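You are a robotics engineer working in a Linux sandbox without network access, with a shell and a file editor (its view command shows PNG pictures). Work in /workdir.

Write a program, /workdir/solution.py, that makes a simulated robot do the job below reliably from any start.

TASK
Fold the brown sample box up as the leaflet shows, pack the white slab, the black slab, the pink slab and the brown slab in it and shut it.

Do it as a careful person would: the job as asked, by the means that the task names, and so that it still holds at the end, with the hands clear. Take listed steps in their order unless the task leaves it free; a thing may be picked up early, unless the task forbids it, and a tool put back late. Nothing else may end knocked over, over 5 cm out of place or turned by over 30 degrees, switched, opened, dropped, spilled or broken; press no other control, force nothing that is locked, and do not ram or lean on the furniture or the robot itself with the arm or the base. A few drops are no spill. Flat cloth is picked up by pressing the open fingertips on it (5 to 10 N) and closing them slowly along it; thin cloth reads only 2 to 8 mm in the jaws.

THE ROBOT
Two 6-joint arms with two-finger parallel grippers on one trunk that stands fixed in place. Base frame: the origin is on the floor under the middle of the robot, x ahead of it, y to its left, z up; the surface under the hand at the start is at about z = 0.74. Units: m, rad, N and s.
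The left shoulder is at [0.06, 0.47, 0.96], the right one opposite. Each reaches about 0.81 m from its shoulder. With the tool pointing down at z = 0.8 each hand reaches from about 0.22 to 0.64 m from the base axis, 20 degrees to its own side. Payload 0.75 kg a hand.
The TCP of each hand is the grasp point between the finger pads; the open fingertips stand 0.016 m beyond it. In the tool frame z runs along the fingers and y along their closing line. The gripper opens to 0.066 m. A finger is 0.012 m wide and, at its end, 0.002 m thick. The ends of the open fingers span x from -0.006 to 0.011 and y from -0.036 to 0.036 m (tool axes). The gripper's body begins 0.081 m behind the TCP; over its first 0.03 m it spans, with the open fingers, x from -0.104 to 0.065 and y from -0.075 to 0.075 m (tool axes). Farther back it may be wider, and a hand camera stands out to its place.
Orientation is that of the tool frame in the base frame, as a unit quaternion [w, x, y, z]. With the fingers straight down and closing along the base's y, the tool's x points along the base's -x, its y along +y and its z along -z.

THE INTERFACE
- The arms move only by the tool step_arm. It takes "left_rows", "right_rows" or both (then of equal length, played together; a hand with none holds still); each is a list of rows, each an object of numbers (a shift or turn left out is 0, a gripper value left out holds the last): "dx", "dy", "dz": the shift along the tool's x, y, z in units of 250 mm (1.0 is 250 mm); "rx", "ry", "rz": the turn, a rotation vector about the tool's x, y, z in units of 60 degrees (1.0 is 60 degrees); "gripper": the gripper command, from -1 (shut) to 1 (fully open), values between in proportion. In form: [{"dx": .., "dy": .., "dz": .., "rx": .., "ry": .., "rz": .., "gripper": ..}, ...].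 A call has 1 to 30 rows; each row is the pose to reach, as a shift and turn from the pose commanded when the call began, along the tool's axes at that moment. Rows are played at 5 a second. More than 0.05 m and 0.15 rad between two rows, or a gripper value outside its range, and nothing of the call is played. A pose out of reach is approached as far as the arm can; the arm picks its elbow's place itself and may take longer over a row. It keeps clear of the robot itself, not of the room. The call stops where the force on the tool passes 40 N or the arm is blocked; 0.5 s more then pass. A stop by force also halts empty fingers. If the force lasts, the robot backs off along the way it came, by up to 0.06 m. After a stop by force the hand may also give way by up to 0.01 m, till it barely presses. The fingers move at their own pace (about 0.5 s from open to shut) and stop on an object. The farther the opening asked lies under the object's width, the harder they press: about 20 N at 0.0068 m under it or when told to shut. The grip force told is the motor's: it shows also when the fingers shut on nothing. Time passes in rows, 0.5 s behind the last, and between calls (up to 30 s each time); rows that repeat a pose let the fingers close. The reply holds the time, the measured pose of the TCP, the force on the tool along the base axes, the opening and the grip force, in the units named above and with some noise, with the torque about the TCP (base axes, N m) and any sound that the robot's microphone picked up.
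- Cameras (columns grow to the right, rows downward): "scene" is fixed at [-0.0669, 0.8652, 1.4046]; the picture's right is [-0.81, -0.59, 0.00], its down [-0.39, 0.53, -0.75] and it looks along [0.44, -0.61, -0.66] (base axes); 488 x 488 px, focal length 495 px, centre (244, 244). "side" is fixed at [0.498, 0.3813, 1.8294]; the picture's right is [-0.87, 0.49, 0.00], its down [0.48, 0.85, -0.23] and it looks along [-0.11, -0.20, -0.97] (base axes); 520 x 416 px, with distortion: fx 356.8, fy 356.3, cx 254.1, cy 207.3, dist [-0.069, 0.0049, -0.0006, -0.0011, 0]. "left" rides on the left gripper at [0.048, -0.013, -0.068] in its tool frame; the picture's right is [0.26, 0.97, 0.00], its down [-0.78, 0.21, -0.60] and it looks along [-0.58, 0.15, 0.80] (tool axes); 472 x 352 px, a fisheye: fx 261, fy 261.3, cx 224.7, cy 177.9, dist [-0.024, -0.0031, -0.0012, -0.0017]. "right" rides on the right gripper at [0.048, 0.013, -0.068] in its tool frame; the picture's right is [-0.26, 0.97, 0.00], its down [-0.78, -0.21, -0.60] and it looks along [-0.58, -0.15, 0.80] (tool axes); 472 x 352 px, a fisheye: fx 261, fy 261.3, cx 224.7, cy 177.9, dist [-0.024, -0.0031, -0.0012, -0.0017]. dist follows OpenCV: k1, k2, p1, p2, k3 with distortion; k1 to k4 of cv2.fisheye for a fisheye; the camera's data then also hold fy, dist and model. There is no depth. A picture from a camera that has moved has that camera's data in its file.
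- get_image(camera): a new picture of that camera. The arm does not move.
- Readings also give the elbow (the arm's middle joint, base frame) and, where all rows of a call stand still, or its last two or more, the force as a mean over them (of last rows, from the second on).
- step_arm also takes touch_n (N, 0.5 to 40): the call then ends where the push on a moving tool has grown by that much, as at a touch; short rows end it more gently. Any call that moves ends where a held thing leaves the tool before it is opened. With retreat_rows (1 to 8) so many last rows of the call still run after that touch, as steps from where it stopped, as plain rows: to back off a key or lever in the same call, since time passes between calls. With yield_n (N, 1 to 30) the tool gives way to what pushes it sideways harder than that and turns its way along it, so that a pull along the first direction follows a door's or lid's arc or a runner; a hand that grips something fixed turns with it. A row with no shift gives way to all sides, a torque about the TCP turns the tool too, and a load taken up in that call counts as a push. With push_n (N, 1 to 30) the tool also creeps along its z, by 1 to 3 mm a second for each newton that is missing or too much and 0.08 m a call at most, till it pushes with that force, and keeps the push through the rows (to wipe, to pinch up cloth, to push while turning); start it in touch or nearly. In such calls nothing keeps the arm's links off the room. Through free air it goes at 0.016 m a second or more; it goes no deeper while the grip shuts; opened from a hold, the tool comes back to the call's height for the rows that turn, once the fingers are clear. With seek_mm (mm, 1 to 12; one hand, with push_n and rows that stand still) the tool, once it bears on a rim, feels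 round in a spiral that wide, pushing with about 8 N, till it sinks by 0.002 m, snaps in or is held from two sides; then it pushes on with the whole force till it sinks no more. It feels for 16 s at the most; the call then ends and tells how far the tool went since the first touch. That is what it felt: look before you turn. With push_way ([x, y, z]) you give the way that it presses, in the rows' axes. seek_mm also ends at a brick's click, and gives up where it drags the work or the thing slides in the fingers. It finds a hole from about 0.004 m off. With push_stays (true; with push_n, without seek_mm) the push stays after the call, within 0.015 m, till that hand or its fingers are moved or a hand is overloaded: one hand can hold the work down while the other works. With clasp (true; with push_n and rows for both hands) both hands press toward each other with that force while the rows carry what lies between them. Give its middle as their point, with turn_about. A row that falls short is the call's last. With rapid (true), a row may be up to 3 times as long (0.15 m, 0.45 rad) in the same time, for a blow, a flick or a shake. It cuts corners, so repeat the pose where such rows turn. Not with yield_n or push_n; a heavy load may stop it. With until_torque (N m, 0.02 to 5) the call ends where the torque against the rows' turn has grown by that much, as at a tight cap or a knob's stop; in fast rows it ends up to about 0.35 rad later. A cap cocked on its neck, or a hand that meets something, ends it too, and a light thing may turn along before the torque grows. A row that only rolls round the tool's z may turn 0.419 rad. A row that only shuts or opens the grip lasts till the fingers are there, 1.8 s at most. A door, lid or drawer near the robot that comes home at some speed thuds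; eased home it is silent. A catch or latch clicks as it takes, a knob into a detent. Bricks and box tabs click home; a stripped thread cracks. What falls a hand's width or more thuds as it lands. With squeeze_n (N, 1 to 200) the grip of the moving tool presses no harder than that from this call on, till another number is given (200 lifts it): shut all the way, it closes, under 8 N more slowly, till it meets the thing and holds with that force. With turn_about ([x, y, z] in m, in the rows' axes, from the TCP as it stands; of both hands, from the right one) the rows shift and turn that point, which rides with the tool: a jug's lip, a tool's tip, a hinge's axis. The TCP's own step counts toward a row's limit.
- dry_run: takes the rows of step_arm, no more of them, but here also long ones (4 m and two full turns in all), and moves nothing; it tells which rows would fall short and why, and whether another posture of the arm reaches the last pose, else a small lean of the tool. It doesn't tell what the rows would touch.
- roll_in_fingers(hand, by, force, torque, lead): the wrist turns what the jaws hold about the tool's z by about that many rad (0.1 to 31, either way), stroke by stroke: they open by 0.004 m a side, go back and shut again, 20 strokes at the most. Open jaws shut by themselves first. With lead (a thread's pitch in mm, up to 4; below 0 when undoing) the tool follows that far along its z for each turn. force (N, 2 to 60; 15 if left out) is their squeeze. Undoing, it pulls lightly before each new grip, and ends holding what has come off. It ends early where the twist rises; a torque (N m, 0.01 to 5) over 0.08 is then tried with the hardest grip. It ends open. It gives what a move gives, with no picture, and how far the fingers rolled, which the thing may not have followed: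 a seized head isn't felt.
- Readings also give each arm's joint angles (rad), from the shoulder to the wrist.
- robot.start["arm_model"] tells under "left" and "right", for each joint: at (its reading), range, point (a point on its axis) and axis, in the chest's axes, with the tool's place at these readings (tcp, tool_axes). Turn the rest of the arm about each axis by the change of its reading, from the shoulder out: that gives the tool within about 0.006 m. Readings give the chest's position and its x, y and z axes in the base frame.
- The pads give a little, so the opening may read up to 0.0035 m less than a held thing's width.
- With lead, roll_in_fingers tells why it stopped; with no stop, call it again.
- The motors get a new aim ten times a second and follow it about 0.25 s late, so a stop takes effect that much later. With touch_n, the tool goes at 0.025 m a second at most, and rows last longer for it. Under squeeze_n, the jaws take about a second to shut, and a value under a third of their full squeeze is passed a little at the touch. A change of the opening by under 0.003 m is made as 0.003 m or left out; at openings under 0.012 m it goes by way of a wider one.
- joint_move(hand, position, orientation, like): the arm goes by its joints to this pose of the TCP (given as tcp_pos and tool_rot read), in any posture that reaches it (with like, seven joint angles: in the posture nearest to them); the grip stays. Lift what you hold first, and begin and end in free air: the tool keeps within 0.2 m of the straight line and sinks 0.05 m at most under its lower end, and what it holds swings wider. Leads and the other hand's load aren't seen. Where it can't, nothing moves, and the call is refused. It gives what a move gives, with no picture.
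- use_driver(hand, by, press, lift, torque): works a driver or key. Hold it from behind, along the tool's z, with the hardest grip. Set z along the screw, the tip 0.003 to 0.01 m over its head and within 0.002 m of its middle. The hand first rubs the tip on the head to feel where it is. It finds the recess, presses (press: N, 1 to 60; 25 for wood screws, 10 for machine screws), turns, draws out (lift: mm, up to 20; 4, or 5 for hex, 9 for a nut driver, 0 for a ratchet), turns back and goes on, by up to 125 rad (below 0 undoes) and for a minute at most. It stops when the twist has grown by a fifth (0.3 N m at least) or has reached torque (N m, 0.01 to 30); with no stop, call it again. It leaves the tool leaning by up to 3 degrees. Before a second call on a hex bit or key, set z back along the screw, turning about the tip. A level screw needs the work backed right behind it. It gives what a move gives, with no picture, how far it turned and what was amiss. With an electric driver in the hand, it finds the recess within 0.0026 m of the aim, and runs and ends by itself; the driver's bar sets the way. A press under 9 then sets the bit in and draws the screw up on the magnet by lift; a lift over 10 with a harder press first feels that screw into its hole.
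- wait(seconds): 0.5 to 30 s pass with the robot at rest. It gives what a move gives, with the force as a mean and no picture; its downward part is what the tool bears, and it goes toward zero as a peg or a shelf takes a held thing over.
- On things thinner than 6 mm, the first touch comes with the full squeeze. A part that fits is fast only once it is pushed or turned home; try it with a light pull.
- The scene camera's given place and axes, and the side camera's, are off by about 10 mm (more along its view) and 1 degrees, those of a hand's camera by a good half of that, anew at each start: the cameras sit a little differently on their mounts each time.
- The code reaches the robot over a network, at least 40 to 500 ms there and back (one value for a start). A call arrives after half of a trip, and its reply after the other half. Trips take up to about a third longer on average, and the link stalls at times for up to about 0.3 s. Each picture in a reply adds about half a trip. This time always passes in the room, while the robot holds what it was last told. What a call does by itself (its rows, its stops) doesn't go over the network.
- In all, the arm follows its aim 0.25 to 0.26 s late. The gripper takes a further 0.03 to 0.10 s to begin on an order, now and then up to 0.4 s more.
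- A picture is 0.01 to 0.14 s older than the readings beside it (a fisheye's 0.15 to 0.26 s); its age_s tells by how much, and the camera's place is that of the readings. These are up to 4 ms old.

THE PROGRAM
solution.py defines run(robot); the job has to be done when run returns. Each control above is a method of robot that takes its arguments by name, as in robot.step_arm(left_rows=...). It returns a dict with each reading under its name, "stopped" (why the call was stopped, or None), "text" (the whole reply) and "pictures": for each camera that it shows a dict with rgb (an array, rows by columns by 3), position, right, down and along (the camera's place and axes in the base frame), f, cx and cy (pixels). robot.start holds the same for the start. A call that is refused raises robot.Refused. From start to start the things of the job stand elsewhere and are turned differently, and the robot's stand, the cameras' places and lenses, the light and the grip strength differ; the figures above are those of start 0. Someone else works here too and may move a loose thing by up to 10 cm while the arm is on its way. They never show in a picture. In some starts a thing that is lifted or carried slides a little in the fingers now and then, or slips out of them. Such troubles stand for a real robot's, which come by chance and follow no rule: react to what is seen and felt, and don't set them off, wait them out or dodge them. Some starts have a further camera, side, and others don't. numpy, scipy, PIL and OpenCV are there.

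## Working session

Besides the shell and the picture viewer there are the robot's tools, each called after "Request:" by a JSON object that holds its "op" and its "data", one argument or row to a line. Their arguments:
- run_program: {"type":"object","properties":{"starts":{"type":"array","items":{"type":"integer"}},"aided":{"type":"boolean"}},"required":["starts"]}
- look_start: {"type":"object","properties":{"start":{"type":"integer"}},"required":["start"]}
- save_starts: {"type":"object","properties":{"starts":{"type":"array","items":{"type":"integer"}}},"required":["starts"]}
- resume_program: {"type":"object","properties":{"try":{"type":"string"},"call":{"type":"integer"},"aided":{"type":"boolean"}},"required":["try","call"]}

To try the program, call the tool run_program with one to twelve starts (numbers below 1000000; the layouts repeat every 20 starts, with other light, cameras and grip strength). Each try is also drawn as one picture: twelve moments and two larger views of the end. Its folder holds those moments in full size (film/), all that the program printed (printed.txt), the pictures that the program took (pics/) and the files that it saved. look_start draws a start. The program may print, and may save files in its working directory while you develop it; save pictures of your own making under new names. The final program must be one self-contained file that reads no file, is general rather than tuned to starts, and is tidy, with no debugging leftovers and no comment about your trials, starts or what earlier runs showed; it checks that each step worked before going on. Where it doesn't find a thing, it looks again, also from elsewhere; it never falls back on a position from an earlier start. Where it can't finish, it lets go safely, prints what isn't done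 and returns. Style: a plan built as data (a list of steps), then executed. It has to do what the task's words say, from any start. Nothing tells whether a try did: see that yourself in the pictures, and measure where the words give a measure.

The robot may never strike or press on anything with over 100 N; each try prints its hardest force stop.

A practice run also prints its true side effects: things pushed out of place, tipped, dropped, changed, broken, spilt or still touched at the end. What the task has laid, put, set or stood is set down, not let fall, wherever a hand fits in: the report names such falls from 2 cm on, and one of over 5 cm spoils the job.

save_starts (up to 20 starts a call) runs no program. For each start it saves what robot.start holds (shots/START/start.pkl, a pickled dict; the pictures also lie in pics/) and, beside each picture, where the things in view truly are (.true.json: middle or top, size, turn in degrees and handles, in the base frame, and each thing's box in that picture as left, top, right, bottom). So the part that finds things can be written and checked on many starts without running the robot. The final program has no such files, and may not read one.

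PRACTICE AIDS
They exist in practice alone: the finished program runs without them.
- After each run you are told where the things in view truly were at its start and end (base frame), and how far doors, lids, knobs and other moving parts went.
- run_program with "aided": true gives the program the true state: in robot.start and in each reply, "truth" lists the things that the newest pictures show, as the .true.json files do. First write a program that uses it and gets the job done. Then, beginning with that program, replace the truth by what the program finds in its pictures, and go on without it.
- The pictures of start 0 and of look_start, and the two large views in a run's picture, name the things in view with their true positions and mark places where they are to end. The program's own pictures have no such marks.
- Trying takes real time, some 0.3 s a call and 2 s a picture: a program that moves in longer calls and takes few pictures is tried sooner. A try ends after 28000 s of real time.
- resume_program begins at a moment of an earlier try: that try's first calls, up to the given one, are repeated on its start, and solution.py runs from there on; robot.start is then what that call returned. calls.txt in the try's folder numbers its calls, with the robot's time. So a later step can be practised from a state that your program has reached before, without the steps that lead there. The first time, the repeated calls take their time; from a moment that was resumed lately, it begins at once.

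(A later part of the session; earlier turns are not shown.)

```bash
cd /workdir/src && cat f_scripts.py
```

```text
# ---------------------------------------------------------------- scripts: the moves of each step
# A script takes the box as it stands, s (1 or -1: which way round the tool is), and the place to leave the box at.
# It returns its moves and the box as it should be afterwards.

CARD_HELD, EAR_HELD, WALL_HELD, SLAB_HELD = (0.0008, 0.006), (0.035, 0.05), (0.005, 0.016), (0.044, 0.054)
SIDE_PLACE = {-1: (0.412, 0.33, 0.0), 1: (0.37, 0.33, 0.0)}
EAR_PLACE = {-1: (0.43, 0.34, 0.0), 1: (0.37, 0.33, 0.0)}
FRONT_PLACE = (0.36, 0.35, -0.05)
LID_PLACE = {-1: (0.425, 0.23, 0.0), 1: (0.385, 0.23, 0.0)}
RELAY = (0.287, 0.075)


def named(panel, sx):
    return panel + ("+" if sx > 0 else "-")


def sprung(angle):
    """What is left of a fold when the card has sprung back."""
    return 0.55 * (angle - 11)


def tool(z, y):
    return np.array([np.cross(y, z), y, z]).T


def at(tip, R, gap, finger=0, press=0.0):
    """The pose that puts the tip of a finger (1 or -1), or the middle between the tips (0), at a point."""
    return Pose(tip - R @ np.array([TIP_X, finger * gap / 2, TIP]), R, gap, press)


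def before(pose, distance):
    return pose._replace(p=pose.p - pose.R[:, 2] * distance, press=0.0)


def raised(pose, height):
    return pose._replace(p=pose.p + EZ * height)


def arc(pose, crease, start, end, press=0.0):
    point, axis = crease
    turns = [turn(axis, a) for a in np.linspace(start, end, math.ceil(abs(end - start) / 5 + 1e-6) + 1)[1:]]
    return [Pose(point + M @ (pose.p - point), M @ pose.R, pose.gap, press) for M in turns]


def on_panel(box, s, name, spot, way):
    """The shut jaws on a panel's faces; the tips' spot and the fingers' way are given in the flat blank."""
    R = box.frames[name][0]
    return at(box.on(name, spot), tool(R @ unit(flat(way)), s * R[:, 2]), 0.0)


def pinch(pose, gap, distance, holds=CARD_HELD):
    opened = pose._replace(gap=gap)
    return [Move([before(opened, distance), opened], step=0.01), Move([pose] * 3, holds=holds)]


def held(path, holds=CARD_HELD):
    return Move(path, holds=holds)


def carried(pose, box, place):
    M = Rz(place[2] - box.place[2])
    return pose._replace(p=flat(place) + M @ (pose.p - flat(box.place)), R=M @ pose.R, press=0.0)


def release(pose, gap, distance):
    opened = pose._replace(gap=gap, press=0.0)
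    return Move([opened, opened, before(opened, distance)])


def leave_at(place, box, moves, gap, distance=0.04):
    """The moves, then the box slid to its place and let go."""
    there = carried(moves[-1].path[-1], box, place)
    return moves + [Move([there], step=0.012, turn=0.05, holds=moves[-1].holds), release(there, gap, distance)]


def lift_side(box, s, place, sx):
    """Takes a back ear between the slit and its outer edge, and rolls the side up off the table."""
    side, gap = named("side", sx), 0.054
    seat = at(box.point(sx * (0.0932 + gap / 2), 0.122), tool(-EZ, s * box.way(sx, 0)), gap)
    roll = arc(seat._replace(gap=0.0), box.crease(side), 0, 50)
    roll = [raised(pose, 0.006 * (i + 1) / len(roll)) for i, pose in enumerate(roll)]
    loose = roll[-1]._replace(p=roll[-1].p + roll[-1].R[:, 1] * s * 0.003)
    return [Move([seat, seat._replace(press=6)], step=0.004),
            Move([seat._replace(gap=0.0, press=6)] * 2, squeeze=15, holds=EAR_HELD),
            Move(roll, squeeze=15, holds=EAR_HELD),
            release(loose, 0.05, 0.04)], box.changed({side: sprung(52)})


def scoop(box, s, name, width, slope, depth, lean=0, slack=0.006):
    """The moves that close the jaws round a slanting panel's edge, so that it rises to the slope of the fingers."""
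    hinge, axis = box.crease(name)
    out = box.frames[PANELS[name][0]][0] @ flat(PANELS[name][2])
    up = turn(axis, slope) @ out
    under = np.cross(up, axis)
    R = turn(under, lean) @ tool(-up, s * under)

    def closing(angle, slack=0.0):
        edge, slant = hinge + turn(axis, angle) @ out * width, math.radians(slope - angle)
        deep = min(depth, (edge[2] - TABLE - 0.005) / up[2])
        gap = min(OPEN, deep * abs(math.tan(slant)) + CARD / math.cos(slant) + 2 * slack)
        return at(edge - up * deep + under * (slack + CARD / 2 * math.cos(slant)), R, gap, s)

    now = min(box.angles[name], slope)
    start, path = closing(now, slack), [closing(angle) for angle in np.linspace(now, slope, 6)]
    return [Move([before(start, depth + 0.015), start], step=0.01),
            Move(path + [path[-1]._replace(gap=0.0)] * 2, step=0.008, holds=CARD_HELD)]


def fold_side(box, s, place, sx, lean):
    """Stands the lifted side up between the jaws, brings the box to its place and overfolds the side."""
    side, upright, moved = named("side", sx), 85, box.changed(place=SIDE_PLACE[sx])
    moves = scoop(box, s, side, 0.0503, upright, 0.022, lean)
    grip, crease = carried(moves[-1].path[-1], box, moved.place), moved.crease(side)
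    moves += [Move([grip], step=0.012, turn=0.05, holds=CARD_HELD), held(arc(grip, crease, 0, 143 - upright, 3)),
              held(arc(grip, crease, 143 - upright, 73 - upright))]
    return leave_at(place, moved, moves, 0.03), box.changed({side: sprung(140)}, place)


def fold_ear(box, s, place, sx, sy):
    ear = named("back ear" if sy > 0 else "front ear", sx)
    grip, crease, now = on_panel(box, s, ear, (sx * 0.125, sy * 0.138), (-sx, 0)), box.crease(ear), box.angles[ear]
    moves = pinch(grip, 0.025, 0.03) + [held(arc(grip, crease, 0, 163 - now)),
                                        held(arc(grip, crease, 163 - now, 90 - now))]
    return leave_at(place, box, moves, 0.02), box.changed({ear: sprung(163)}, place)


def lift_front(box, s, place, sx):
    """Tips the box forward over the front crease by a front ear, so that the table lifts the front wall."""
    ear, crease = named("front ear", sx), box.crease("front")
    grip = on_panel(box, s, ear, (sx * 0.110, -0.122), box.frames[ear][0].T @ -EZ)
    moves = pinch(grip, 0.025, 0.04) + [held(arc(grip, crease, 0, -55, 5)), held(arc(grip, crease, -55, 0))]
    return leave_at(place, box, moves, 0.02), box.changed({"front": sprung(53)}, place)


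def raise_front(box, s, place):
    """Takes the lifted front wall from its free end and folds it up against the ears."""
    slope, crease = 42, box.crease("front")
    moves = scoop(box, s, "front", 0.107, slope, 0.064)
    grip = moves[-1].path[-1]
    moves += [held(arc(grip, crease, 0, 97 - slope, 2)), held(arc(grip, crease, 97 - slope, 46 - slope))]
    return leave_at(place, box, moves, 0.02, 0.07), box.changed({"front": 44}, place)


def on_inner_wall(box, s, angles, along, lean, gap, finger=0, press=0.0):
    """The tips, or one tip, `along` the inner wall with front wall, wall top and inner wall at these angles."""
    shape = box.changed(zip(("front", "rim", "inner"), angles))
    R = shape.frames["inner"][0]
    tip = shape.on("inner", (0, PANELS["inner"][1][1] - along)) - R[:, 2] * abs(finger) * CARD / 2
    return at(tip, turn(box.way(-1, 0), lean) @ tool(-EZ, s * box.way(0, -1)), gap, s * finger, press)


def curled(box, s, start, end, along, press=0.0):
    return [on_inner_wall(box, s, angles, along, sum(angles) - 90, 0.0, 0, press)
            for angles in np.linspace(start, end, 9)[1:]]


def front_angles(box):
    return [box.angles[name] for name in ("front", "rim", "inner")]


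def fold_rim(box, s, place):
    """Grips across the inner wall's crease, so that only the wall top's crease can bend, and curls it over."""
    along, now = -0.0045, front_angles(box)
    grip = on_inner_wall(box, s, now, along, sum(now) - 90, 0.0)
    keys = [now, (65, 30, 0), (70, 92, 0), (48, 46, 2)]
    moves = pinch(grip, 0.02, 0.065) + [held(curled(box, s, a, b, along, press))
                                        for a, b, press in zip(keys, keys[1:], (6, 6, 0))]
    return moves + [release(moves[-1].path[-1], 0.02, 0.065)], box.changed({"front": 46, "rim": 37, "inner": 0})


def fold_inner_wall(box, s, place):
    """Curls the wall over the ears, changes from the outer finger to the inner one while holding it down,
    and squeezes the inner wall against the front wall, lifting its tabs over the floor."""
    now, near, far = front_angles(box), 0.020, 0.033
    on_wall = partial(on_inner_wall, box, s)

    def astride(height, lean, gap, press=0.0):
        R = turn(box.way(-1, 0), lean) @ tool(-EZ, s * box.way(0, -1))
        return at(box.point(0, -0.098, height), R, gap, s, press)

    def squeezing(*poses):
        return Move([pose._replace(gap=0.0) for pose in poses], step=0.003, turn=0.04)

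    grip = on_wall(now, near, sum(now) - 90, 0.0)
    return pinch(grip, 0.024, 0.045) + [
        held(curled(box, s, now, (85, 68, 10), near)),
        Move([on_wall((85, 72, 9), near, 70, 0.014, 1, 4)] * 2),
        Move([on_wall((88, 79, 10), near, 35, 0.030, 1, 6), on_wall((90, 86, 11), near, -15, 0.036, 1, 8)],
             in_step=True),
        Move([on_wall((90, 86, 11), near, -15, 0.013, 1, 8)], step=0.0018, in_step=True),
        Move([on_wall((90, 86, 11), near, 7, 0.013, 1, 8), on_wall((90, 87, 13), far, 20, 0.013, -1, 7)]),
        Move([on_wall((90, 87, 13), far, 20, 0.058, -1, 7)], step=0.0018, in_step=True),
        Move([on_wall((90, 88, 28), far, 3, 0.050, -1, 8), on_wall((90, 88, 36), far, 0, 0.042, -1, 8),
              on_wall((90, 88, 52), far, 0, 0.032, -1, 8)], step=0.003, in_step=True),
        Move([astride(0.028, 0, 0.028), astride(0.016, 0, 0.026)], step=0.003, turn=0.04),
        squeezing(astride(0.016, 0, 0.022), astride(0.017, -6, 0.02), astride(0.017, -9, 0.014)),
        squeezing(astride(0.016, 0, 0.010, 5), astride(0.016, 8, 0.010, 8)),
        squeezing(astride(0.018, 0, 0.010))._replace(holds=WALL_HELD),
        release(astride(0.018, 0, 0.010), 0.04, 0.05),
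    ], box.changed({"front": 90, "rim": 76, "inner": 103, "side+": 89, "side-": 89, "front ear+": 90, "front ear-": 90})


def press_rim(box, s, place):
    """Presses the wall top with both fingertips till the tabs click into their slots."""
    pose = at(box.point(0, -0.0925, 0.055), tool(-EZ, s * box.way(1, 0)), OPEN)
    return [Move([before(pose, 0.02), pose], step=0.01),
            Move([pose._replace(press=10)] * 2), Move([pose._replace(press=18)] * 2),
            Move([pose, before(pose, 0.03)])], box.changed({"rim": 90, "inner": 90})


def raise_back(box, s, place):
    """Tips the box backward over the back crease by its front wall, with the crease just off the table."""
    grip, crease = at(box.point(0, -0.093, 0.018), tool(-EZ, s * box.way(0, -1)), 0.0), box.crease("back")
    tipping = [raised(pose, 0.004) for pose in arc(grip, crease, 0, -90)]
    stages = [tipping[:9], tipping[8:11], tipping[10:13], tipping[12:], tipping[::-1] + [grip]]
    moves = pinch(grip, 0.035, 0.05, WALL_HELD) + [held(stage + stage[-1:], WALL_HELD) for stage in stages]
    return leave_at(place, box, moves, 0.04, 0.05), box.changed({"back": 23}, place)


def raise_wing(box, s, place, sx):
    wing = named("wing", sx)
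    grip = on_panel(box, s, wing, (sx * 0.110, 0.290), (-sx * 0.05, -1))
    crease, now = box.crease(wing), box.angles[wing]
    moves = pinch(grip, 0.035, 0.04) + [held(arc(grip, crease, 0, 95 - now)),
                                        held(arc(grip, crease, 95 - now, 46 - now))]
    return leave_at(place, box, moves, 0.025), box.changed({wing: 44}, place)


def overfold(box, s, place, name, slope):
    """Takes a panel of the lid, lays the lid on the table, and presses the panel flat on it with one fingertip."""
    def pose(lift, angle, hand, gap, finger=1, press=0.0):
        shape = box.changed({"back": box.angles["back"] * lift, "lid": box.angles["lid"] * lift})
        out, axis = shape.frames["lid"][0] @ flat(PANELS[name][2]), shape.crease(name)[1]
        way, z = turn(axis, angle) @ out, -turn(axis, hand) @ out
        tip = shape.crease(name)[0] + way * 0.026 + np.cross(way, axis) * finger * CARD / 2
        return at(tip, tool(z, s * np.cross(axis, z)), gap, s * finger, press)

    top = 148
    moves = scoop(box, -s, name, 0.0432, slope, 0.017, slack=0.011) + [
             held([pose(1 - k, a, a, 0.0, 0) for k, a in np.linspace((0, slope), (1, 90), 7)[1:]]),
             held([pose(0, a, a, 0.0, 0, 3) for a in np.linspace(90, top, 12)[1:]]),
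             Move([pose(0, top + 2, top - 22, 0.013, 1, 5)], step=0.004, in_step=True),
             Move([pose(0, top + 4, top - 45, 0.026, 1, 6), pose(0, 160, 92, 0.028, 1, 7)], step=0.004, in_step=True),
             Move([pose(0, 180, 92, 0.028, 1, 12)] * 2, step=0.004),
             Move([pose(0, a, 92, 0.028, 1, f) for a, f in ((165, 6), (145, 4), (125, 2), (105, 1))], step=0.006),
             held([pose(0, 92, 92, 0.0, 0)] * 3),
             held([pose(k, 92, 92, 0.0, 0) for k in np.linspace(0, 1, 6)[1:]])]
    return leave_at(place, box, moves, 0.03), box.changed({name: 89}, place)


def raise_flap(box, s, place):
    """Folds the flap no farther than square: its spring is what will keep the lid shut."""
    slope, crease = 30, box.crease("flap")
    moves = scoop(box, s, "flap", 0.0432, slope, 0.02, slack=0.012)
    grip = moves[-1].path[-1]
    moves += [held(arc(grip, crease, 0, 102 - slope)), held(arc(grip, crease, 102 - slope, 58 - slope))]
    return leave_at(place, box, moves, 0.03), box.changed({"flap": 52}, place)


def shut_lid(box, s, place):
    """The rear finger pushes the lid over, the front finger tucks the flap in, and the lid is pressed home."""
    side, (back, lid, flap) = box.way(1, 0), (box.angles[name] for name in ("back", "lid", "flap"))

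    def pushing(back, lid, lean=0, gap=OPEN, press=0.0, behind=0.0):
        corner = box.changed({"back": back, "lid": lid}).crease("flap")[0]
        tip = corner + turn(side, max(90, back + lid)) @ box.way(0, -0.024, -CARD / 2 - behind)
        return at(tip, turn(side, lean) @ tool(-EZ, s * box.way(0, 1)), gap, s, press)

    def tucking(lid, flap, down):
        span = turn(side, 88 + lid) @ (box.way(0, 0.024, CARD / 2) + turn(side, flap) @ box.way(0, down, -CARD / 2))
        return pushing(88, lid, math.degrees(math.atan2(-span[2], span @ box.way(0, -1))), np.linalg.norm(span))

    start, home = pushing(back, lid, behind=0.012), pushing(88, 92, 0, 0.05)
    return [Move([before(start, 0.07), start], step=0.015),
            Move([pushing(angle, lid) for angle in np.linspace(back, 88, 10)], step=0.015),
            Move([pushing(88, angle) for angle in np.linspace(lid, 40, 6)], step=0.015),
            Move([tucking(50, flap - 25, 0.033), tucking(60, flap - 15, 0.033)], step=0.008),
            Move([tucking(60, flap, 0.033), tucking(61, 75, 0.033)], step=0.003, turn=0.04, in_step=True),
            Move([tucking(64, 92, 0.032), tucking(70, 102, 0.029)], step=0.003, turn=0.04, in_step=True),
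            Move([tucking(77, 102, 0.025), tucking(82, 99, 0.021)], step=0.003, in_step=True),
            Move([pushing(88, 84, 20, 0.04), pushing(88, 86, 0, 0.05)], step=0.004, in_step=True),
            Move([home._replace(press=6), home._replace(press=10), home._replace(press=10)], step=0.004),
            Move([home, raised(home, 0.02)], step=0.005),
            Move([raised(home, 0.23)._replace(gap=OPEN)])], box.changed({"back": 86, "lid": 94, "flap": 86})


def across_slab(place, s, lean, roll):
    """The shut jaws across a slab's short side, leaning about its short and its long axis."""
    short, long, _ = Rz(place[2]).T
    R = turn(short, lean) @ turn(long, roll) @ tool(-EZ, s * short)
    return at(flat(place, place[3] + 0.0105 + abs(roll) / 3000) + R[:, 2] * 0.005, R, 0.0)


def move_slab(place, goal, clear, s, lean=0, roll=0):
    """Takes a slab from its place, carries it with its foot at the height `clear`, and sets it down at the goal."""
    grip, down = across_slab(place, s, lean, roll), across_slab(goal, s, lean, roll)
    return pinch(grip, OPEN, 0.065, SLAB_HELD) + [
        Move([raised(grip, clear - place[3])], step=0.012, holds=SLAB_HELD),
        Move([raised(down, clear - goal[3])], step=0.02, holds=SLAB_HELD),
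        Move([raised(down, 0.008), down._replace(press=2), down._replace(press=2)], step=0.008, holds=SLAB_HELD),
        release(down, 0.06, 0.065)]
```

```bash
cd /workdir/src && cat g_work.py dev.py x_seq.py x_run.py x_exp.py mk.sh b.py
```

```text
# ---------------------------------------------------------------- carrying scripts out

DOWN = np.diag([-1.0, 1.0, -1.0])
LOW_THINGS = 0.775
PARKED = Pose(np.array([0.33, -0.28, 1.0]), DOWN, OPEN)
LEANS = [(lean * a, roll * b) for roll in (0, 7, 12) for lean in (10, 20, 31) for a in (1, -1) for b in (1, -1)[:1 + roll]]


class Worker:
    """Takes the hands to where scripts begin, and plays the scripts."""

    def __init__(self, robot):
        self.world = World()
        self.body = Body(robot, self.world)
        self.arms = self.body.arms

    def picture(self, camera):
        picture = self.body.robot.get_image(camera=camera)["pictures"][camera]
        return View(camera, picture, *((self.arms[camera].q, self.arms[camera].gap) if camera in HANDS else ()))

    def clearance(self, pose, box_points):
        """How far the gripper is above everything that stands on the table."""
        points = hull(pose)
        near = np.linalg.norm(points[:, None, :2] - box_points[:, :2], axis=2) < 0.07
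        return min(np.min(points[:, 2] - np.where(near, box_points[:, 2], LOW_THINGS).max(1).clip(LOW_THINGS)),
                   0.1 - 50 * max(cramped(pose), on_platform(pose)))

    def route(self, hand, q):
        """The lowest poses over the hand and over the posture q that a straight way in the joints joins freely."""
        arm, box_points = self.arms[hand], carry(self.world.frames(), MARK)[::2]
        ends = []
        for start in (arm.last.q, q):
            poses, qs = [arm.pose_at(start, arm.last.gap)], [start]
            for _ in range(14):
                pose = raised(poses[-1], 0.02)
                while not arm.postures(pose):
                    pose = pose._replace(p=pose.p + 0.005 * unit(SHOULDER[hand] - pose.p + HAND * pose.R[:, 2]))
                poses.append(pose)
            lowest = next((i for i, pose in enumerate(poses) if self.clearance(pose, box_points) > 0.02), 14)
            ends.append([(pose, arm.follow(poses[:i + 1], start)[-1]) for i, pose in enumerate(poses) if i >= lowest])
        ways = []
        for (i, (up, qa)), (j, (over, qb)) in product(*(list(enumerate(end))[::2] for end in ends)):
            if leeway(np.array([qa, qb])) > 0.02:
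                free = min(self.clearance(arm.pose_at(between_q, OPEN), box_points)
                           for between_q in np.linspace(qa, qb, 13))
                ways.append((max(0, 0.02 - free) * 1000 + i + j, up, qb))
                if ways[-1][0] == 0:
                    break
        if not ways:
            raise Failed("the %s hand has no way there" % hand)
        return min(ways, key=lambda way: way[0])[1:]

    def reach(self, hand, pose, q):
        """Up, across and down to the pose, in the posture q."""
        arm = self.arms[hand]
        up, across = self.route(hand, q)
        if np.linalg.norm(up.p - arm.aim.p) > 0.005:
            self.body.play(hand, Move([up]))
        arm.fix = (np.eye(3), NONE)
        self.body.travel(hand, across)
        self.body.play(hand, Move([arm.aim._replace(gap=pose.gap), pose, pose]))
        arm.trim()

    def choose(self, hand, scripts, easy=0.0):
        """Of several ways to do a thing (each a list of moves), the one that suits the arm, and its first posture."""
        cost, index, q = self.arms[hand].easiest(scripts, easy)
        if cost > 8:
            raise Failed("the %s hand has no room to work there" % hand)
        return index, q

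    def go(self, hand, poses):
        """Goes to the first of the poses that suits the arm."""
        for pose in poses:
            cost, _, q = self.arms[hand].easiest([[Move([pose])]])
            if cost < 2:
                return self.reach(hand, pose, q)
        raise Failed("the %s hand has no room to look from there" % hand)

    def let_go(self, hand):
        arm = self.arms[hand]
        self.body.play(hand, release(arm.aim, min(OPEN, max(arm.gap + 0.01, 0.02)), 0.04))

    def play(self, hand, moves):
        try:
            for move in moves:
                self.body.play(hand, move)
        except Failed:
            self.let_go(hand)
            raise

    def creep_to(self, pose, q):
        """Comes to just above the pose so that no joint turns back, and none slips, on the rest of the way."""
        arm = self.arms["left"]
        self.reach("left", raised(pose, 0.04), arm.follow([raised(pose, h) for h in (0.02, 0.04)], q)[-1])
        way = arm.solve(raised(pose, 0.009), q) - q
        way = np.where(way < 0, -1, 1) * np.maximum(np.abs(way), [0.006, 0.006, 0.006, 0.004, 0.006, 0.004])
        for multiples, gain in (((3, 2), 0.8), ((1, 1), 1.0)):
            self.body.play("left", Move([arm.pose_at(q + way * k, pose.gap) for k in multiples]))
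            arm.trim(gain)
        arm.last = arm.last._replace(q=arm.q.copy())

    def view_of(self, target, heading, height=0.15):
        """A picture of a point, with the fingers straight down and the camera looking along the heading."""
        box_points = carry(self.world.frames(), MARK)[::2]

        def pose_for(heading):
            for rise in np.arange(0, 0.2, 0.02):
                p = target + Rz(heading) @ np.array([-0.68, 0, 1]) * (height + rise)
                pose = Pose(np.r_[np.clip(p[0], 0.27, 0.52), p[1:]], Rz(heading) @ DOWN, OPEN)
                if self.clearance(pose, box_points) > 0.025:
                    break
            return pose

        self.go("left", [pose_for(heading + change) for change in (0, 0.3, -0.3, 0.6, -0.6)])
        return self.picture("left")

    def calibrate(self):
        """Finds the flat blank, and on it the errors of the left arm and its camera."""
        world, scene = self.world, View("scene", self.body.robot.start["pictures"]["scene"])
        world.search([scene], np.array([0.39, 0.24, 0.1]), 0.2, 0.8, 0.01, 0.06)
        world.fit([scene], {"box": (world.x["box"], [0.05, 0.05, 0.1]), "scene": (0, LENS_SPREAD)}, (6, 4, 3, 2))
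        views = []
        for X, Y, Z, heading, lean in ((0, 0, .16, 0, (0, 0)), (0, -.08, .10, -1.2, (.35, 0)),
                                       (-.04, .08, .10, -1.9, (-.3, .2)), (0, .2, .10, -.6, (-.3, -.3)),
                                       (.02, 0, .09, .6, (0, -.4)), (-.06, -.03, .09, -.3, (.2, .3))):
            p = world.box.point(X, Y, Z)
            self.go("left", [Pose(np.r_[np.clip(p[0], 0.29, 0.46), p[1:]], rot(flat(lean)) @ Rz(heading) @ DOWN, OPEN)])
            views.append(self.picture("left"))
        world.learn_mount(views)
        world.search(views[:3], world.x["box"], 0.05, 0.15, 0.005, 0.03)
        return world.fit(views, {"box": (world.x["box"].copy(), [0.05, 0.05, 0.1]), "left": (0, ARM_SPREAD)},
                         (24, 16, 12, 8, 5, 3, 2))

    def look_closely(self):
        """Fits the box once more from where the hand is, and takes what is left over as the hand's own error."""
        world, view = self.world, self.picture("left")
        agreement = world.fit([view], {"box": (world.x["box"].copy(), (0.003, 0.003, 0.02))}, (8, 5, 3, 2))
        eye, M = world.camera(view, wobble=np.zeros(6))[0], rot(view.wobble[3:])
        self.arms["left"].fix = (M, eye + view.wobble[:3] - M @ eye)
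        return agreement

    def fold(self, scripts, place, creep=False):
        """Carries out, with the left hand, the one of the scripts that suits it."""
        scripts = [partial(script, s=s, place=place) for script in scripts for s in (1, -1)]
        index, q = self.choose("left", [script(self.world.box)[0] for script in scripts])
        first = scripts[index](self.world.box)[0][0].path[0]
        if creep:
            self.creep_to(first, q)
        else:
            self.reach("left", first, q)
        self.at_start(creep)
        moves, after = scripts[index](self.world.box)
        self.play("left", moves)
        self.world.box = after

    def find_slabs(self):
        """Finds the slabs on their board, and on them the errors of the right arm and its camera."""
        world, views = self.world, []
        for x, y, heading in ((0.31, -0.10, 0.9), (0.33, -0.10, 0.0), (0.36, -0.23, -0.2)):
            self.go("right", [Pose(np.array([x, y, 1.0]), Rz(heading) @ DOWN, OPEN)])
            views.append(self.picture("right"))
        world.learn_mount(views)
        for name in SLABS:
            score, world.x[name] = max((world.spot_slab(view, name, (0.47, -0.15), 0.25) for view in views),
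                                       key=lambda found: found[0])
        middle = np.median([world.x[name] for name in SLABS], 0)
        for heading, lean in ((0.9, -0.25), (-0.6, -0.1), (0.2, -0.45)):
            R = Rz(heading) @ Ry(lean) @ DOWN
            p = flat(middle, BOARD) - 0.17 * R @ unit([-0.25, 0, 1])
            self.go("right", [Pose(p + k * (np.array([0.35, -0.25, 0.95]) - p), R, OPEN) for k in (0, 0.2, 0.4, 0.6)])
            views.append(self.picture("right"))
        world.learn_mount(views)
        self.views = views
        return world.fit(views[1:], {"right": (0, ARM_SPREAD), **{name: (world.x[name].copy(), (0.05, 0.05, 0.3, 0.0005))
                                                              for name in SLABS}}, (24, 16, 12, 8, 5, 3, 2))

    def see_slab(self, hand, name):
        """Looks for the slab round the place where it was; returns how far it lies from there."""
        world, view, old = self.world, self.picture(hand), self.world.x[name]
        self.views = [view]
        score, place = world.spot_slab(view, name, old, 0.12, old[3])
        if score < 0.25:
            raise Failed("the %s slab is not to be seen" % name)
        world.x[name] = np.r_[place[:2], old[2] + wrapped(place[2] - old[2], math.pi), old[3]]
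        agreement = world.fit([view], {name: (world.x[name].copy(), (0.02, 0.02, 0.2, 0.005))})
        print('   see', name, 'score %.2f q%.2f' % (score, agreement), (world.x[name] - old) * [1000, 1000, 57, 1000])
        return math.dist(old[:2], world.x[name][:2])

    def carry_slab(self, hand, name, goal, clear, leans):
        scripts = [partial(move_slab, goal=goal + (0, 0, half, 0), clear=clear, s=s, lean=lean, roll=roll)
                   for lean, roll in leans for s in (1, -1) for half in (0, math.pi)]
        index, q = self.choose(hand, (script(self.world.x[name]) for script in scripts), 1.2)
        print('   way', scripts[index].keywords)
        self.reach(hand, scripts[index](self.world.x[name])[0].path[0], q)
        self.see_slab(hand, name)
        self.play(hand, scripts[index](self.world.x[name]))
        self.world.x[name] = goal

    def easier_side(self):
        def effort(sx):
            lifted = self.world.box.changed({named("side", sx): 22})
            lifts = [lift_side(lifted, s, None, sx)[0] for s in (1, -1)]
            folds = [fold_side(lifted, s, SIDE_PLACE[sx], sx, lean)[0] for s in (1, -1) for lean in (0, 15, -15)]
            return self.arms["left"].easiest(lifts)[0] + self.arms["left"].easiest(folds)[0]
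        return min((1, -1), key=effort)

    def at_start(self, creep):
        if creep:
            self.look_closely()


# ================= development harness (not part of the final program)
import pickle, base64, time, traceback
np.set_printoptions(linewidth=200, suppress=True, precision=1)
TRUE = {'left side': 'side-', 'right side': 'side+', 'left front ear': 'front ear-', 'right front ear': 'front ear+', 'left back ear': 'back ear-', 'right back ear': 'back ear+',
        'front wall': 'front', 'wall top': 'rim', 'inner wall': 'inner', 'back wall': 'back', 'lid': 'lid', 'lid flap': 'flap', 'left lid wing': 'wing-', 'right lid wing': 'wing+'}
ABBR = {'side-': 'S-', 'side+': 'S+', 'front ear-': 'FE-', 'front ear+': 'FE+', 'back ear-': 'BE-', 'back ear+': 'BE+', 'front': 'F', 'rim': 'R', 'inner': 'I', 'back': 'B', 'lid': 'L', 'flap': 'FL', 'wing-': 'W-', 'wing+': 'W+'}
class Spy:
    def __init__(self, robot):
        self.r, self.n, self.start, self.Refused, self.truth, self.heard = robot, 0, robot.start, robot.Refused, {}, ''
        self.note(robot.start)
    def note(self, r):
        self.truth.update({t['name']: t for t in r.get('truth', [])})
        self.heard += ' '.join(re.findall(r'heard: .*', r.get('text', '')))
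    def __getattr__(self, k):
        f = getattr(self.r, k)
        def call(*a, **kw):
            r = f(*a, **kw); self.n += 1; self.note(r); return r
        return call
class Dev(globals().get('Job', Worker)):
    verbose = False
    def __init__(self, robot):
        super().__init__(Spy(robot)); self.spy = self.body.robot; self.saved = []; self.shown = {}; self.gauge = None
        play = self.body.play
        def logged(hand, move):
            try: play(hand, move)
            finally:
                if self.verbose and self.inside: self.say('  .', hand)
        self.body.play = logged; self.inside = False
        if STATE:
            d = pickle.loads(base64.b64decode(STATE))
            self.spy.n, self.gauge = d['n'], d['gauge']; self.spy.truth = {**d['truth'], **self.spy.truth}
            self.world.x.update(d['x']); self.world.mount = d['mount']
            for k, v in d.get('more', {}).items(): setattr(self, k, v)
            for h, a in self.arms.items(): a.bias, a.fix, a.last = d['arms'][h][0], d['arms'][h][1], Row(*d['arms'][h][2])
    def mark(self, name):
        pickle.dump(dict(n=self.spy.n, gauge=self.gauge, truth=self.spy.truth, x=self.world.x, mount=self.world.mount, more={k: getattr(self, k) for k in getattr(self, 'KEEP', ())},
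                         arms={h: (a.bias, a.fix, tuple(a.last)) for h, a in self.arms.items()}), open('mark_%s.pkl' % name, 'wb'))
    def play(self, hand, moves):
        self.inside = True
        try: super().play(hand, moves)
        finally: self.inside = False
    def tplace(self):
        b = self.spy.truth['brown sample box']; return np.array([b['centre'][0], b['centre'][1], math.radians(b['yaw'])])
    def tangles(self):
        return {n: self.spy.truth['brown sample box ' + k]['now'] for k, n in TRUE.items() if 'brown sample box ' + k in self.spy.truth}
    def tbox(self):
        if 'brown sample box' not in self.spy.truth: return None
        if self.gauge is None: self.gauge = self.tplace(), self.world.x['box'].copy()
        t0, b0 = self.gauge; dq = self.world.x['left'][0]
        return self.world.box.changed(self.tangles(), b0 + (self.tplace() - t0))
    def say(self, tag, hand='left'):
        a = self.arms[hand]; s = ''
        if 'brown sample box' in self.spy.truth:
            b = self.spy.truth['brown sample box']; A = self.tangles()
            s = 'box %d,%d y%d' % (*(np.array(b['centre'][:2]) * 1000).round(), b['yaw']) + (' t%d' % b['tilt'] if b['tilt'] else '')
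            s += ''.join(' %s=%.0f' % (ABBR[k], v) for k, v in A.items() if abs(v - self.shown.get(k, 0)) > 2.5)
            self.shown.update({k: v for k, v in A.items() if abs(v - self.shown.get(k, 0)) > 2.5})
        if tag == '  .': tag += ' e%s F%s g%.1f' % (((a.pose_at(a.q, 0).p - a.aim.p) * 1000).round().astype(int), np.round(self.body.reply[hand + '_wrist_force']).astype(int), a.gap * 1000)
        print(tag, '|', s, self.spy.heard); self.spy.heard = ''
    def keep(self, tag, views):
        t = self.tbox()
        self.saved.append(dict(tag=tag, views=[(v.name, v.lens, v.joints) for v in views], x={k: x.copy() for k, x in self.world.x.items()}, mount=dict(self.world.mount),
                               true=t and (t.place, t.angles), truth=dict(self.spy.truth)))
        pickle.dump(self.saved[-1], open('views_%03d.pkl' % len(self.saved), 'wb'))
P=partial
def over(k,v): return lambda A: A[k]>v
def sequence(first):
  SEQ=[]
  for sx in (first,-first):
    SEQ+=[('lift%+d'%sx,SIDE_PLACE[-1],[P(lift_side,sx=sx)],over(named('side',sx),15)),('side%+d'%sx,SIDE_PLACE[sx],[P(fold_side,sx=sx,lean=y) for y in (0,15,-15)],over(named('side',sx),60))]
  SEQ+=[('ear%+d%+d'%(sx,sy),EAR_PLACE[sx],[P(fold_ear,sx=sx,sy=sy)],over(named('back ear' if sy>0 else 'front ear',sx),70)) for sx,sy in ((-first,-1),(-first,1),(first,-1),(first,1))]
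  SEQ+=[('pitch',FRONT_PLACE,[P(lift_front,sx=x) for x in (-1,1)],over('front',17)),('front',FRONT_PLACE,[raise_front],over('front',33)),('rim',FRONT_PLACE,[fold_rim],over('rim',25)),('inner',FRONT_PLACE,[fold_inner_wall],over('inner',80)),
      ('back',FRONT_PLACE,[raise_back],over('back',15)),('press',LID_PLACE[1],[press_rim],over('rim',84))]
  SEQ+=[('lw%+d'%sx,LID_PLACE[sx],[P(raise_wing,sx=sx)],over(named('wing',sx),33)) for sx in (1,-1)]
  SEQ+=[('flap',LID_PLACE[1],[raise_flap],over('flap',40))]+[('wing%+d'%sx,LID_PLACE[sx],[P(overfold,name=named('wing',sx),slope=78)],over(named('wing',sx),84)) for sx in (-1,1)]
  return SEQ
exec(SEQ_SRC)
def survey(W, name):
    box = W.world.box
    Y = .2 if name.startswith(('lw', 'flap', 'wing')) else .1 if name == 'back' else -.04 if name in ('pitch', 'front', 'rim', 'inner', 'press') else 0
    views = []
    for h in HEADINGS:
        try: views.append(W.view_of(box.point(0, Y, .02 + (.05 if Y > .15 else 0)), math.radians(h)))
        except Failed as e: print('view', h, e)
    W.keep(name, views)
    t = W.tbox(); W.world.box = t
    q = W.world.fit(views, {'box': (t.place, (.002, .002, .015)), **{k: (W.world.x[k].copy(), .03) for k in CREASES}}, (5, 3, 2))
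    W.say('%s q%.2f d%s' % (name, q, (W.world.x['box'] - t.place) * [1000, 1000, 57]))
    W.world.box = t.changed(place=W.world.x['box'])
def standoff(W, creep):
    if creep: W.look_closely()
    else: W.keep('standoff', [W.picture('left')])
def folding(W, begin=None, end=None):
    W.at_start = partial(standoff, W)
    if not STATE:
        W.go('right', [Pose(np.array([.33, -.33, 1.02]), DOWN, OPEN)])
        print('calib %.2f' % W.calibrate(), W.world.x['left'] * 1000); W.tbox(); W.first = W.easier_side()
    W.KEEP = ('first',); SEQ = sequence(W.first); names = [s[0] for s in SEQ]
    for k in range(names.index(begin) if begin else 0, names.index(end) + 1 if end else len(SEQ)):
        name, place, scripts, done = SEQ[k]
        place = SEQ[min(k + 1, len(SEQ) - 1)][1] or place
        for attempt in range(3):
            if done(W.world.box.angles): break
            W.verbose = name in VERBOSE
            try: W.fold(scripts, place, name.startswith('lift'))
            except Failed as e: print('  FAILED', name, str(e)[-150:])
            survey(W, name)
        else:
            if not done(W.world.box.angles): return False
        W.mark(name)
    return True
def slabtruth(W):
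    return ' '.join('%s %d,%d,%d y%d t%d' % (k[:3], *np.round(np.array(t['centre']) * 1000), t['yaw'], t['tilt']) for k in SLABS for t in [W.spy.truth[k + ' slab']])
def packing(W, names=SLABS):
    W.at_start = partial(standoff, W)
    if 'white' not in W.world.x:
        print('slabs q%.2f' % W.find_slabs(), W.world.x['right'] * 1000); W.keep('slabs', W.views)
        print([np.round((W.world.x[k][:2] - W.spy.truth[k + ' slab']['centre'][:2]) * 1000) for k in SLABS]); W.mark('slabs')
    for name in names:
        W.verbose = name in VERBOSE
        W.view_of(W.world.box.point(0, 0, 0), -1.2)
        W.carry_slab('right', name, np.array([*RELAY, 0, TABLE]), .781, LEANS); W.keep('pick', W.views); W.go('right', [PARKED])
        box = W.world.box
        W.carry_slab('left', name, np.r_[box.point(*SLABS[name].bed)[:2], box.place[2], TABLE + CARD], .805, [(0, 0), (8, 0), (-8, 0)]); W.keep('pack', W.views)
        W.mark(name)
    survey(W, 'packed'); print(slabtruth(W)); W.mark('packed')
P=partial
def over(k,v): return lambda A: A[k]>v
def sequence(first):
  SEQ=[]
  for sx in (first,-first):
    SEQ+=[('lift%+d'%sx,SIDE_PLACE[-1],[P(lift_side,sx=sx)],over(named('side',sx),15)),('side%+d'%sx,SIDE_PLACE[sx],[P(fold_side,sx=sx,lean=y) for y in (0,15,-15)],over(named('side',sx),60))]
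  SEQ+=[('ear%+d%+d'%(sx,sy),EAR_PLACE[sx],[P(fold_ear,sx=sx,sy=sy)],over(named('back ear' if sy>0 else 'front ear',sx),70)) for sx,sy in ((-first,-1),(-first,1),(first,-1),(first,1))]
  SEQ+=[('pitch',FRONT_PLACE,[P(lift_front,sx=x) for x in (-1,1)],over('front',17)),('front',FRONT_PLACE,[raise_front],over('front',33)),('rim',FRONT_PLACE,[fold_rim],over('rim',25)),('inner',FRONT_PLACE,[fold_inner_wall],over('inner',80)),
      ('back',FRONT_PLACE,[raise_back],over('back',15)),('press',LID_PLACE[1],[press_rim],over('rim',84))]
  SEQ+=[('lw%+d'%sx,LID_PLACE[sx],[P(raise_wing,sx=sx)],over(named('wing',sx),33)) for sx in (1,-1)]
  SEQ+=[('flap',LID_PLACE[1],[raise_flap],over('flap',40))]+[('wing%+d'%sx,LID_PLACE[sx],[P(overfold,name=named('wing',sx),slope=78)],over(named('wing',sx),84)) for sx in (-1,1)]
  return SEQ
def survey(W, name):
    box = W.world.box
    Y = .2 if name.startswith(('lw', 'flap', 'wing')) else .1 if name == 'back' else -.04 if name in ('pitch', 'front', 'rim', 'inner', 'press') else 0
    views = []
    for h in HEADINGS:
        try: views.append(W.view_of(box.point(0, Y, .02 + (.05 if Y > .15 else 0)), math.radians(h)))
        except Failed as e: print('view', h, e)
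    W.keep(name, views)
    t = W.tbox(); W.world.box = t
    q = W.world.fit(views, {'box': (t.place, (.002, .002, .015)), **{k: (W.world.x[k].copy(), .03) for k in CREASES}}, (5, 3, 2))
    W.say('%s q%.2f d%s' % (name, q, (W.world.x['box'] - t.place) * [1000, 1000, 57]))
    W.world.box = t.changed(place=W.world.x['box'])
def standoff(W, creep):
    if creep: W.look_closely()
    else: W.keep('standoff', [W.picture('left')])
def folding(W, begin=None, end=None):
    W.at_start = partial(standoff, W)
    if not STATE:
        W.go('right', [Pose(np.array([.33, -.33, 1.02]), DOWN, OPEN)])
        print('calib %.2f' % W.calibrate(), W.world.x['left'] * 1000); W.tbox(); W.first = W.easier_side()
    W.KEEP = ('first',); SEQ = sequence(W.first); names = [s[0] for s in SEQ]
    for k in range(names.index(begin) if begin else 0, names.index(end) + 1 if end else len(SEQ)):
        name, place, scripts, done = SEQ[k]
        place = SEQ[min(k + 1, len(SEQ) - 1)][1] or place
        for attempt in range(3):
            if done(W.world.box.angles): break
            W.verbose = name in VERBOSE
            try: W.fold(scripts, place, name.startswith('lift'))
            except Failed as e: print('  FAILED', name, str(e)[-150:])
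            survey(W, name)
        else:
            if not done(W.world.box.angles): return False
        W.mark(name)
    return True
def slabtruth(W):
    return ' '.join('%s %d,%d,%d y%d t%d' % (k[:3], *np.round(np.array(t['centre']) * 1000), t['yaw'], t['tilt']) for k in SLABS for t in [W.spy.truth[k + ' slab']])
def packing(W, names=SLABS):
    W.at_start = partial(standoff, W)
    if 'white' not in W.world.x:
        print('slabs q%.2f' % W.find_slabs(), W.world.x['right'] * 1000); W.keep('slabs', W.views)
        print([np.round((W.world.x[k][:2] - W.spy.truth[k + ' slab']['centre'][:2]) * 1000) for k in SLABS]); W.mark('slabs')
    for name in names:
        W.verbose = name in VERBOSE
        W.view_of(W.world.box.point(0, 0, 0), -1.2)
        W.carry_slab('right', name, np.array([*RELAY, 0, TABLE]), .781, LEANS); W.keep('pick', W.views); W.go('right', [PARKED])
        box = W.world.box
        W.carry_slab('left', name, np.r_[box.point(*SLABS[name].bed)[:2], box.place[2], TABLE + CARD], .805, [(0, 0), (8, 0), (-8, 0)]); W.keep('pack', W.views)
        W.mark(name)
    survey(W, 'packed'); print(slabtruth(W)); W.mark('packed')
HEADINGS=(-135,-45,45,135); VERBOSE=("flap","wing-1")
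def closing(W):
    W.at_start=lambda c:None; W.verbose=True
    W.fold([shut_lid],None); W.verbose=False
    for k in range(3):
        W.body.call("wait",seconds=10); v=[W.picture("scene"),W.picture("left")]; W.keep("shut",v); A=W.tangles(); print({k:A[k] for k in ("back","lid","flap")},W.spy.truth["brown sample box lid"]["centre"])
def run(robot):
    W=Dev(robot)
    if folding(W,"flap"): packing(W); closing(W)
#!/bin/bash
# mk.sh 'python body' [run mark]
cd /workdir/src
{ cat x_seq.py; tail -n +2 x_run.py; echo "$1"; } > x_exp.py
python3 b.py x_exp.py $2 $3
import sys,glob,base64,pickle,py_compile,os
# usage: b.py exp.py [run mark]   |   b.py final
os.chdir('/workdir/src')
src=''.join(open(f).read() for f in sorted(glob.glob('[a-z]_*.py')) if not f.startswith(('t_','x_')))
if sys.argv[1]!='final':
    state=None
    if len(sys.argv)>2:
        f=sorted(glob.glob('../runs/*%s*/mark_%s.pkl'%(sys.argv[2],sys.argv[3])))[-1]
        raw=open(f,'rb').read(); state=base64.b64encode(raw); print(f.split('/')[2],'call',pickle.loads(raw)['n'])
    src+='\nSTATE = %r\n'%state+open('dev.py').read()+open(sys.argv[1]).read()
open('../solution.py','w').write(src)
py_compile.compile('../solution.py',doraise=True)
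```

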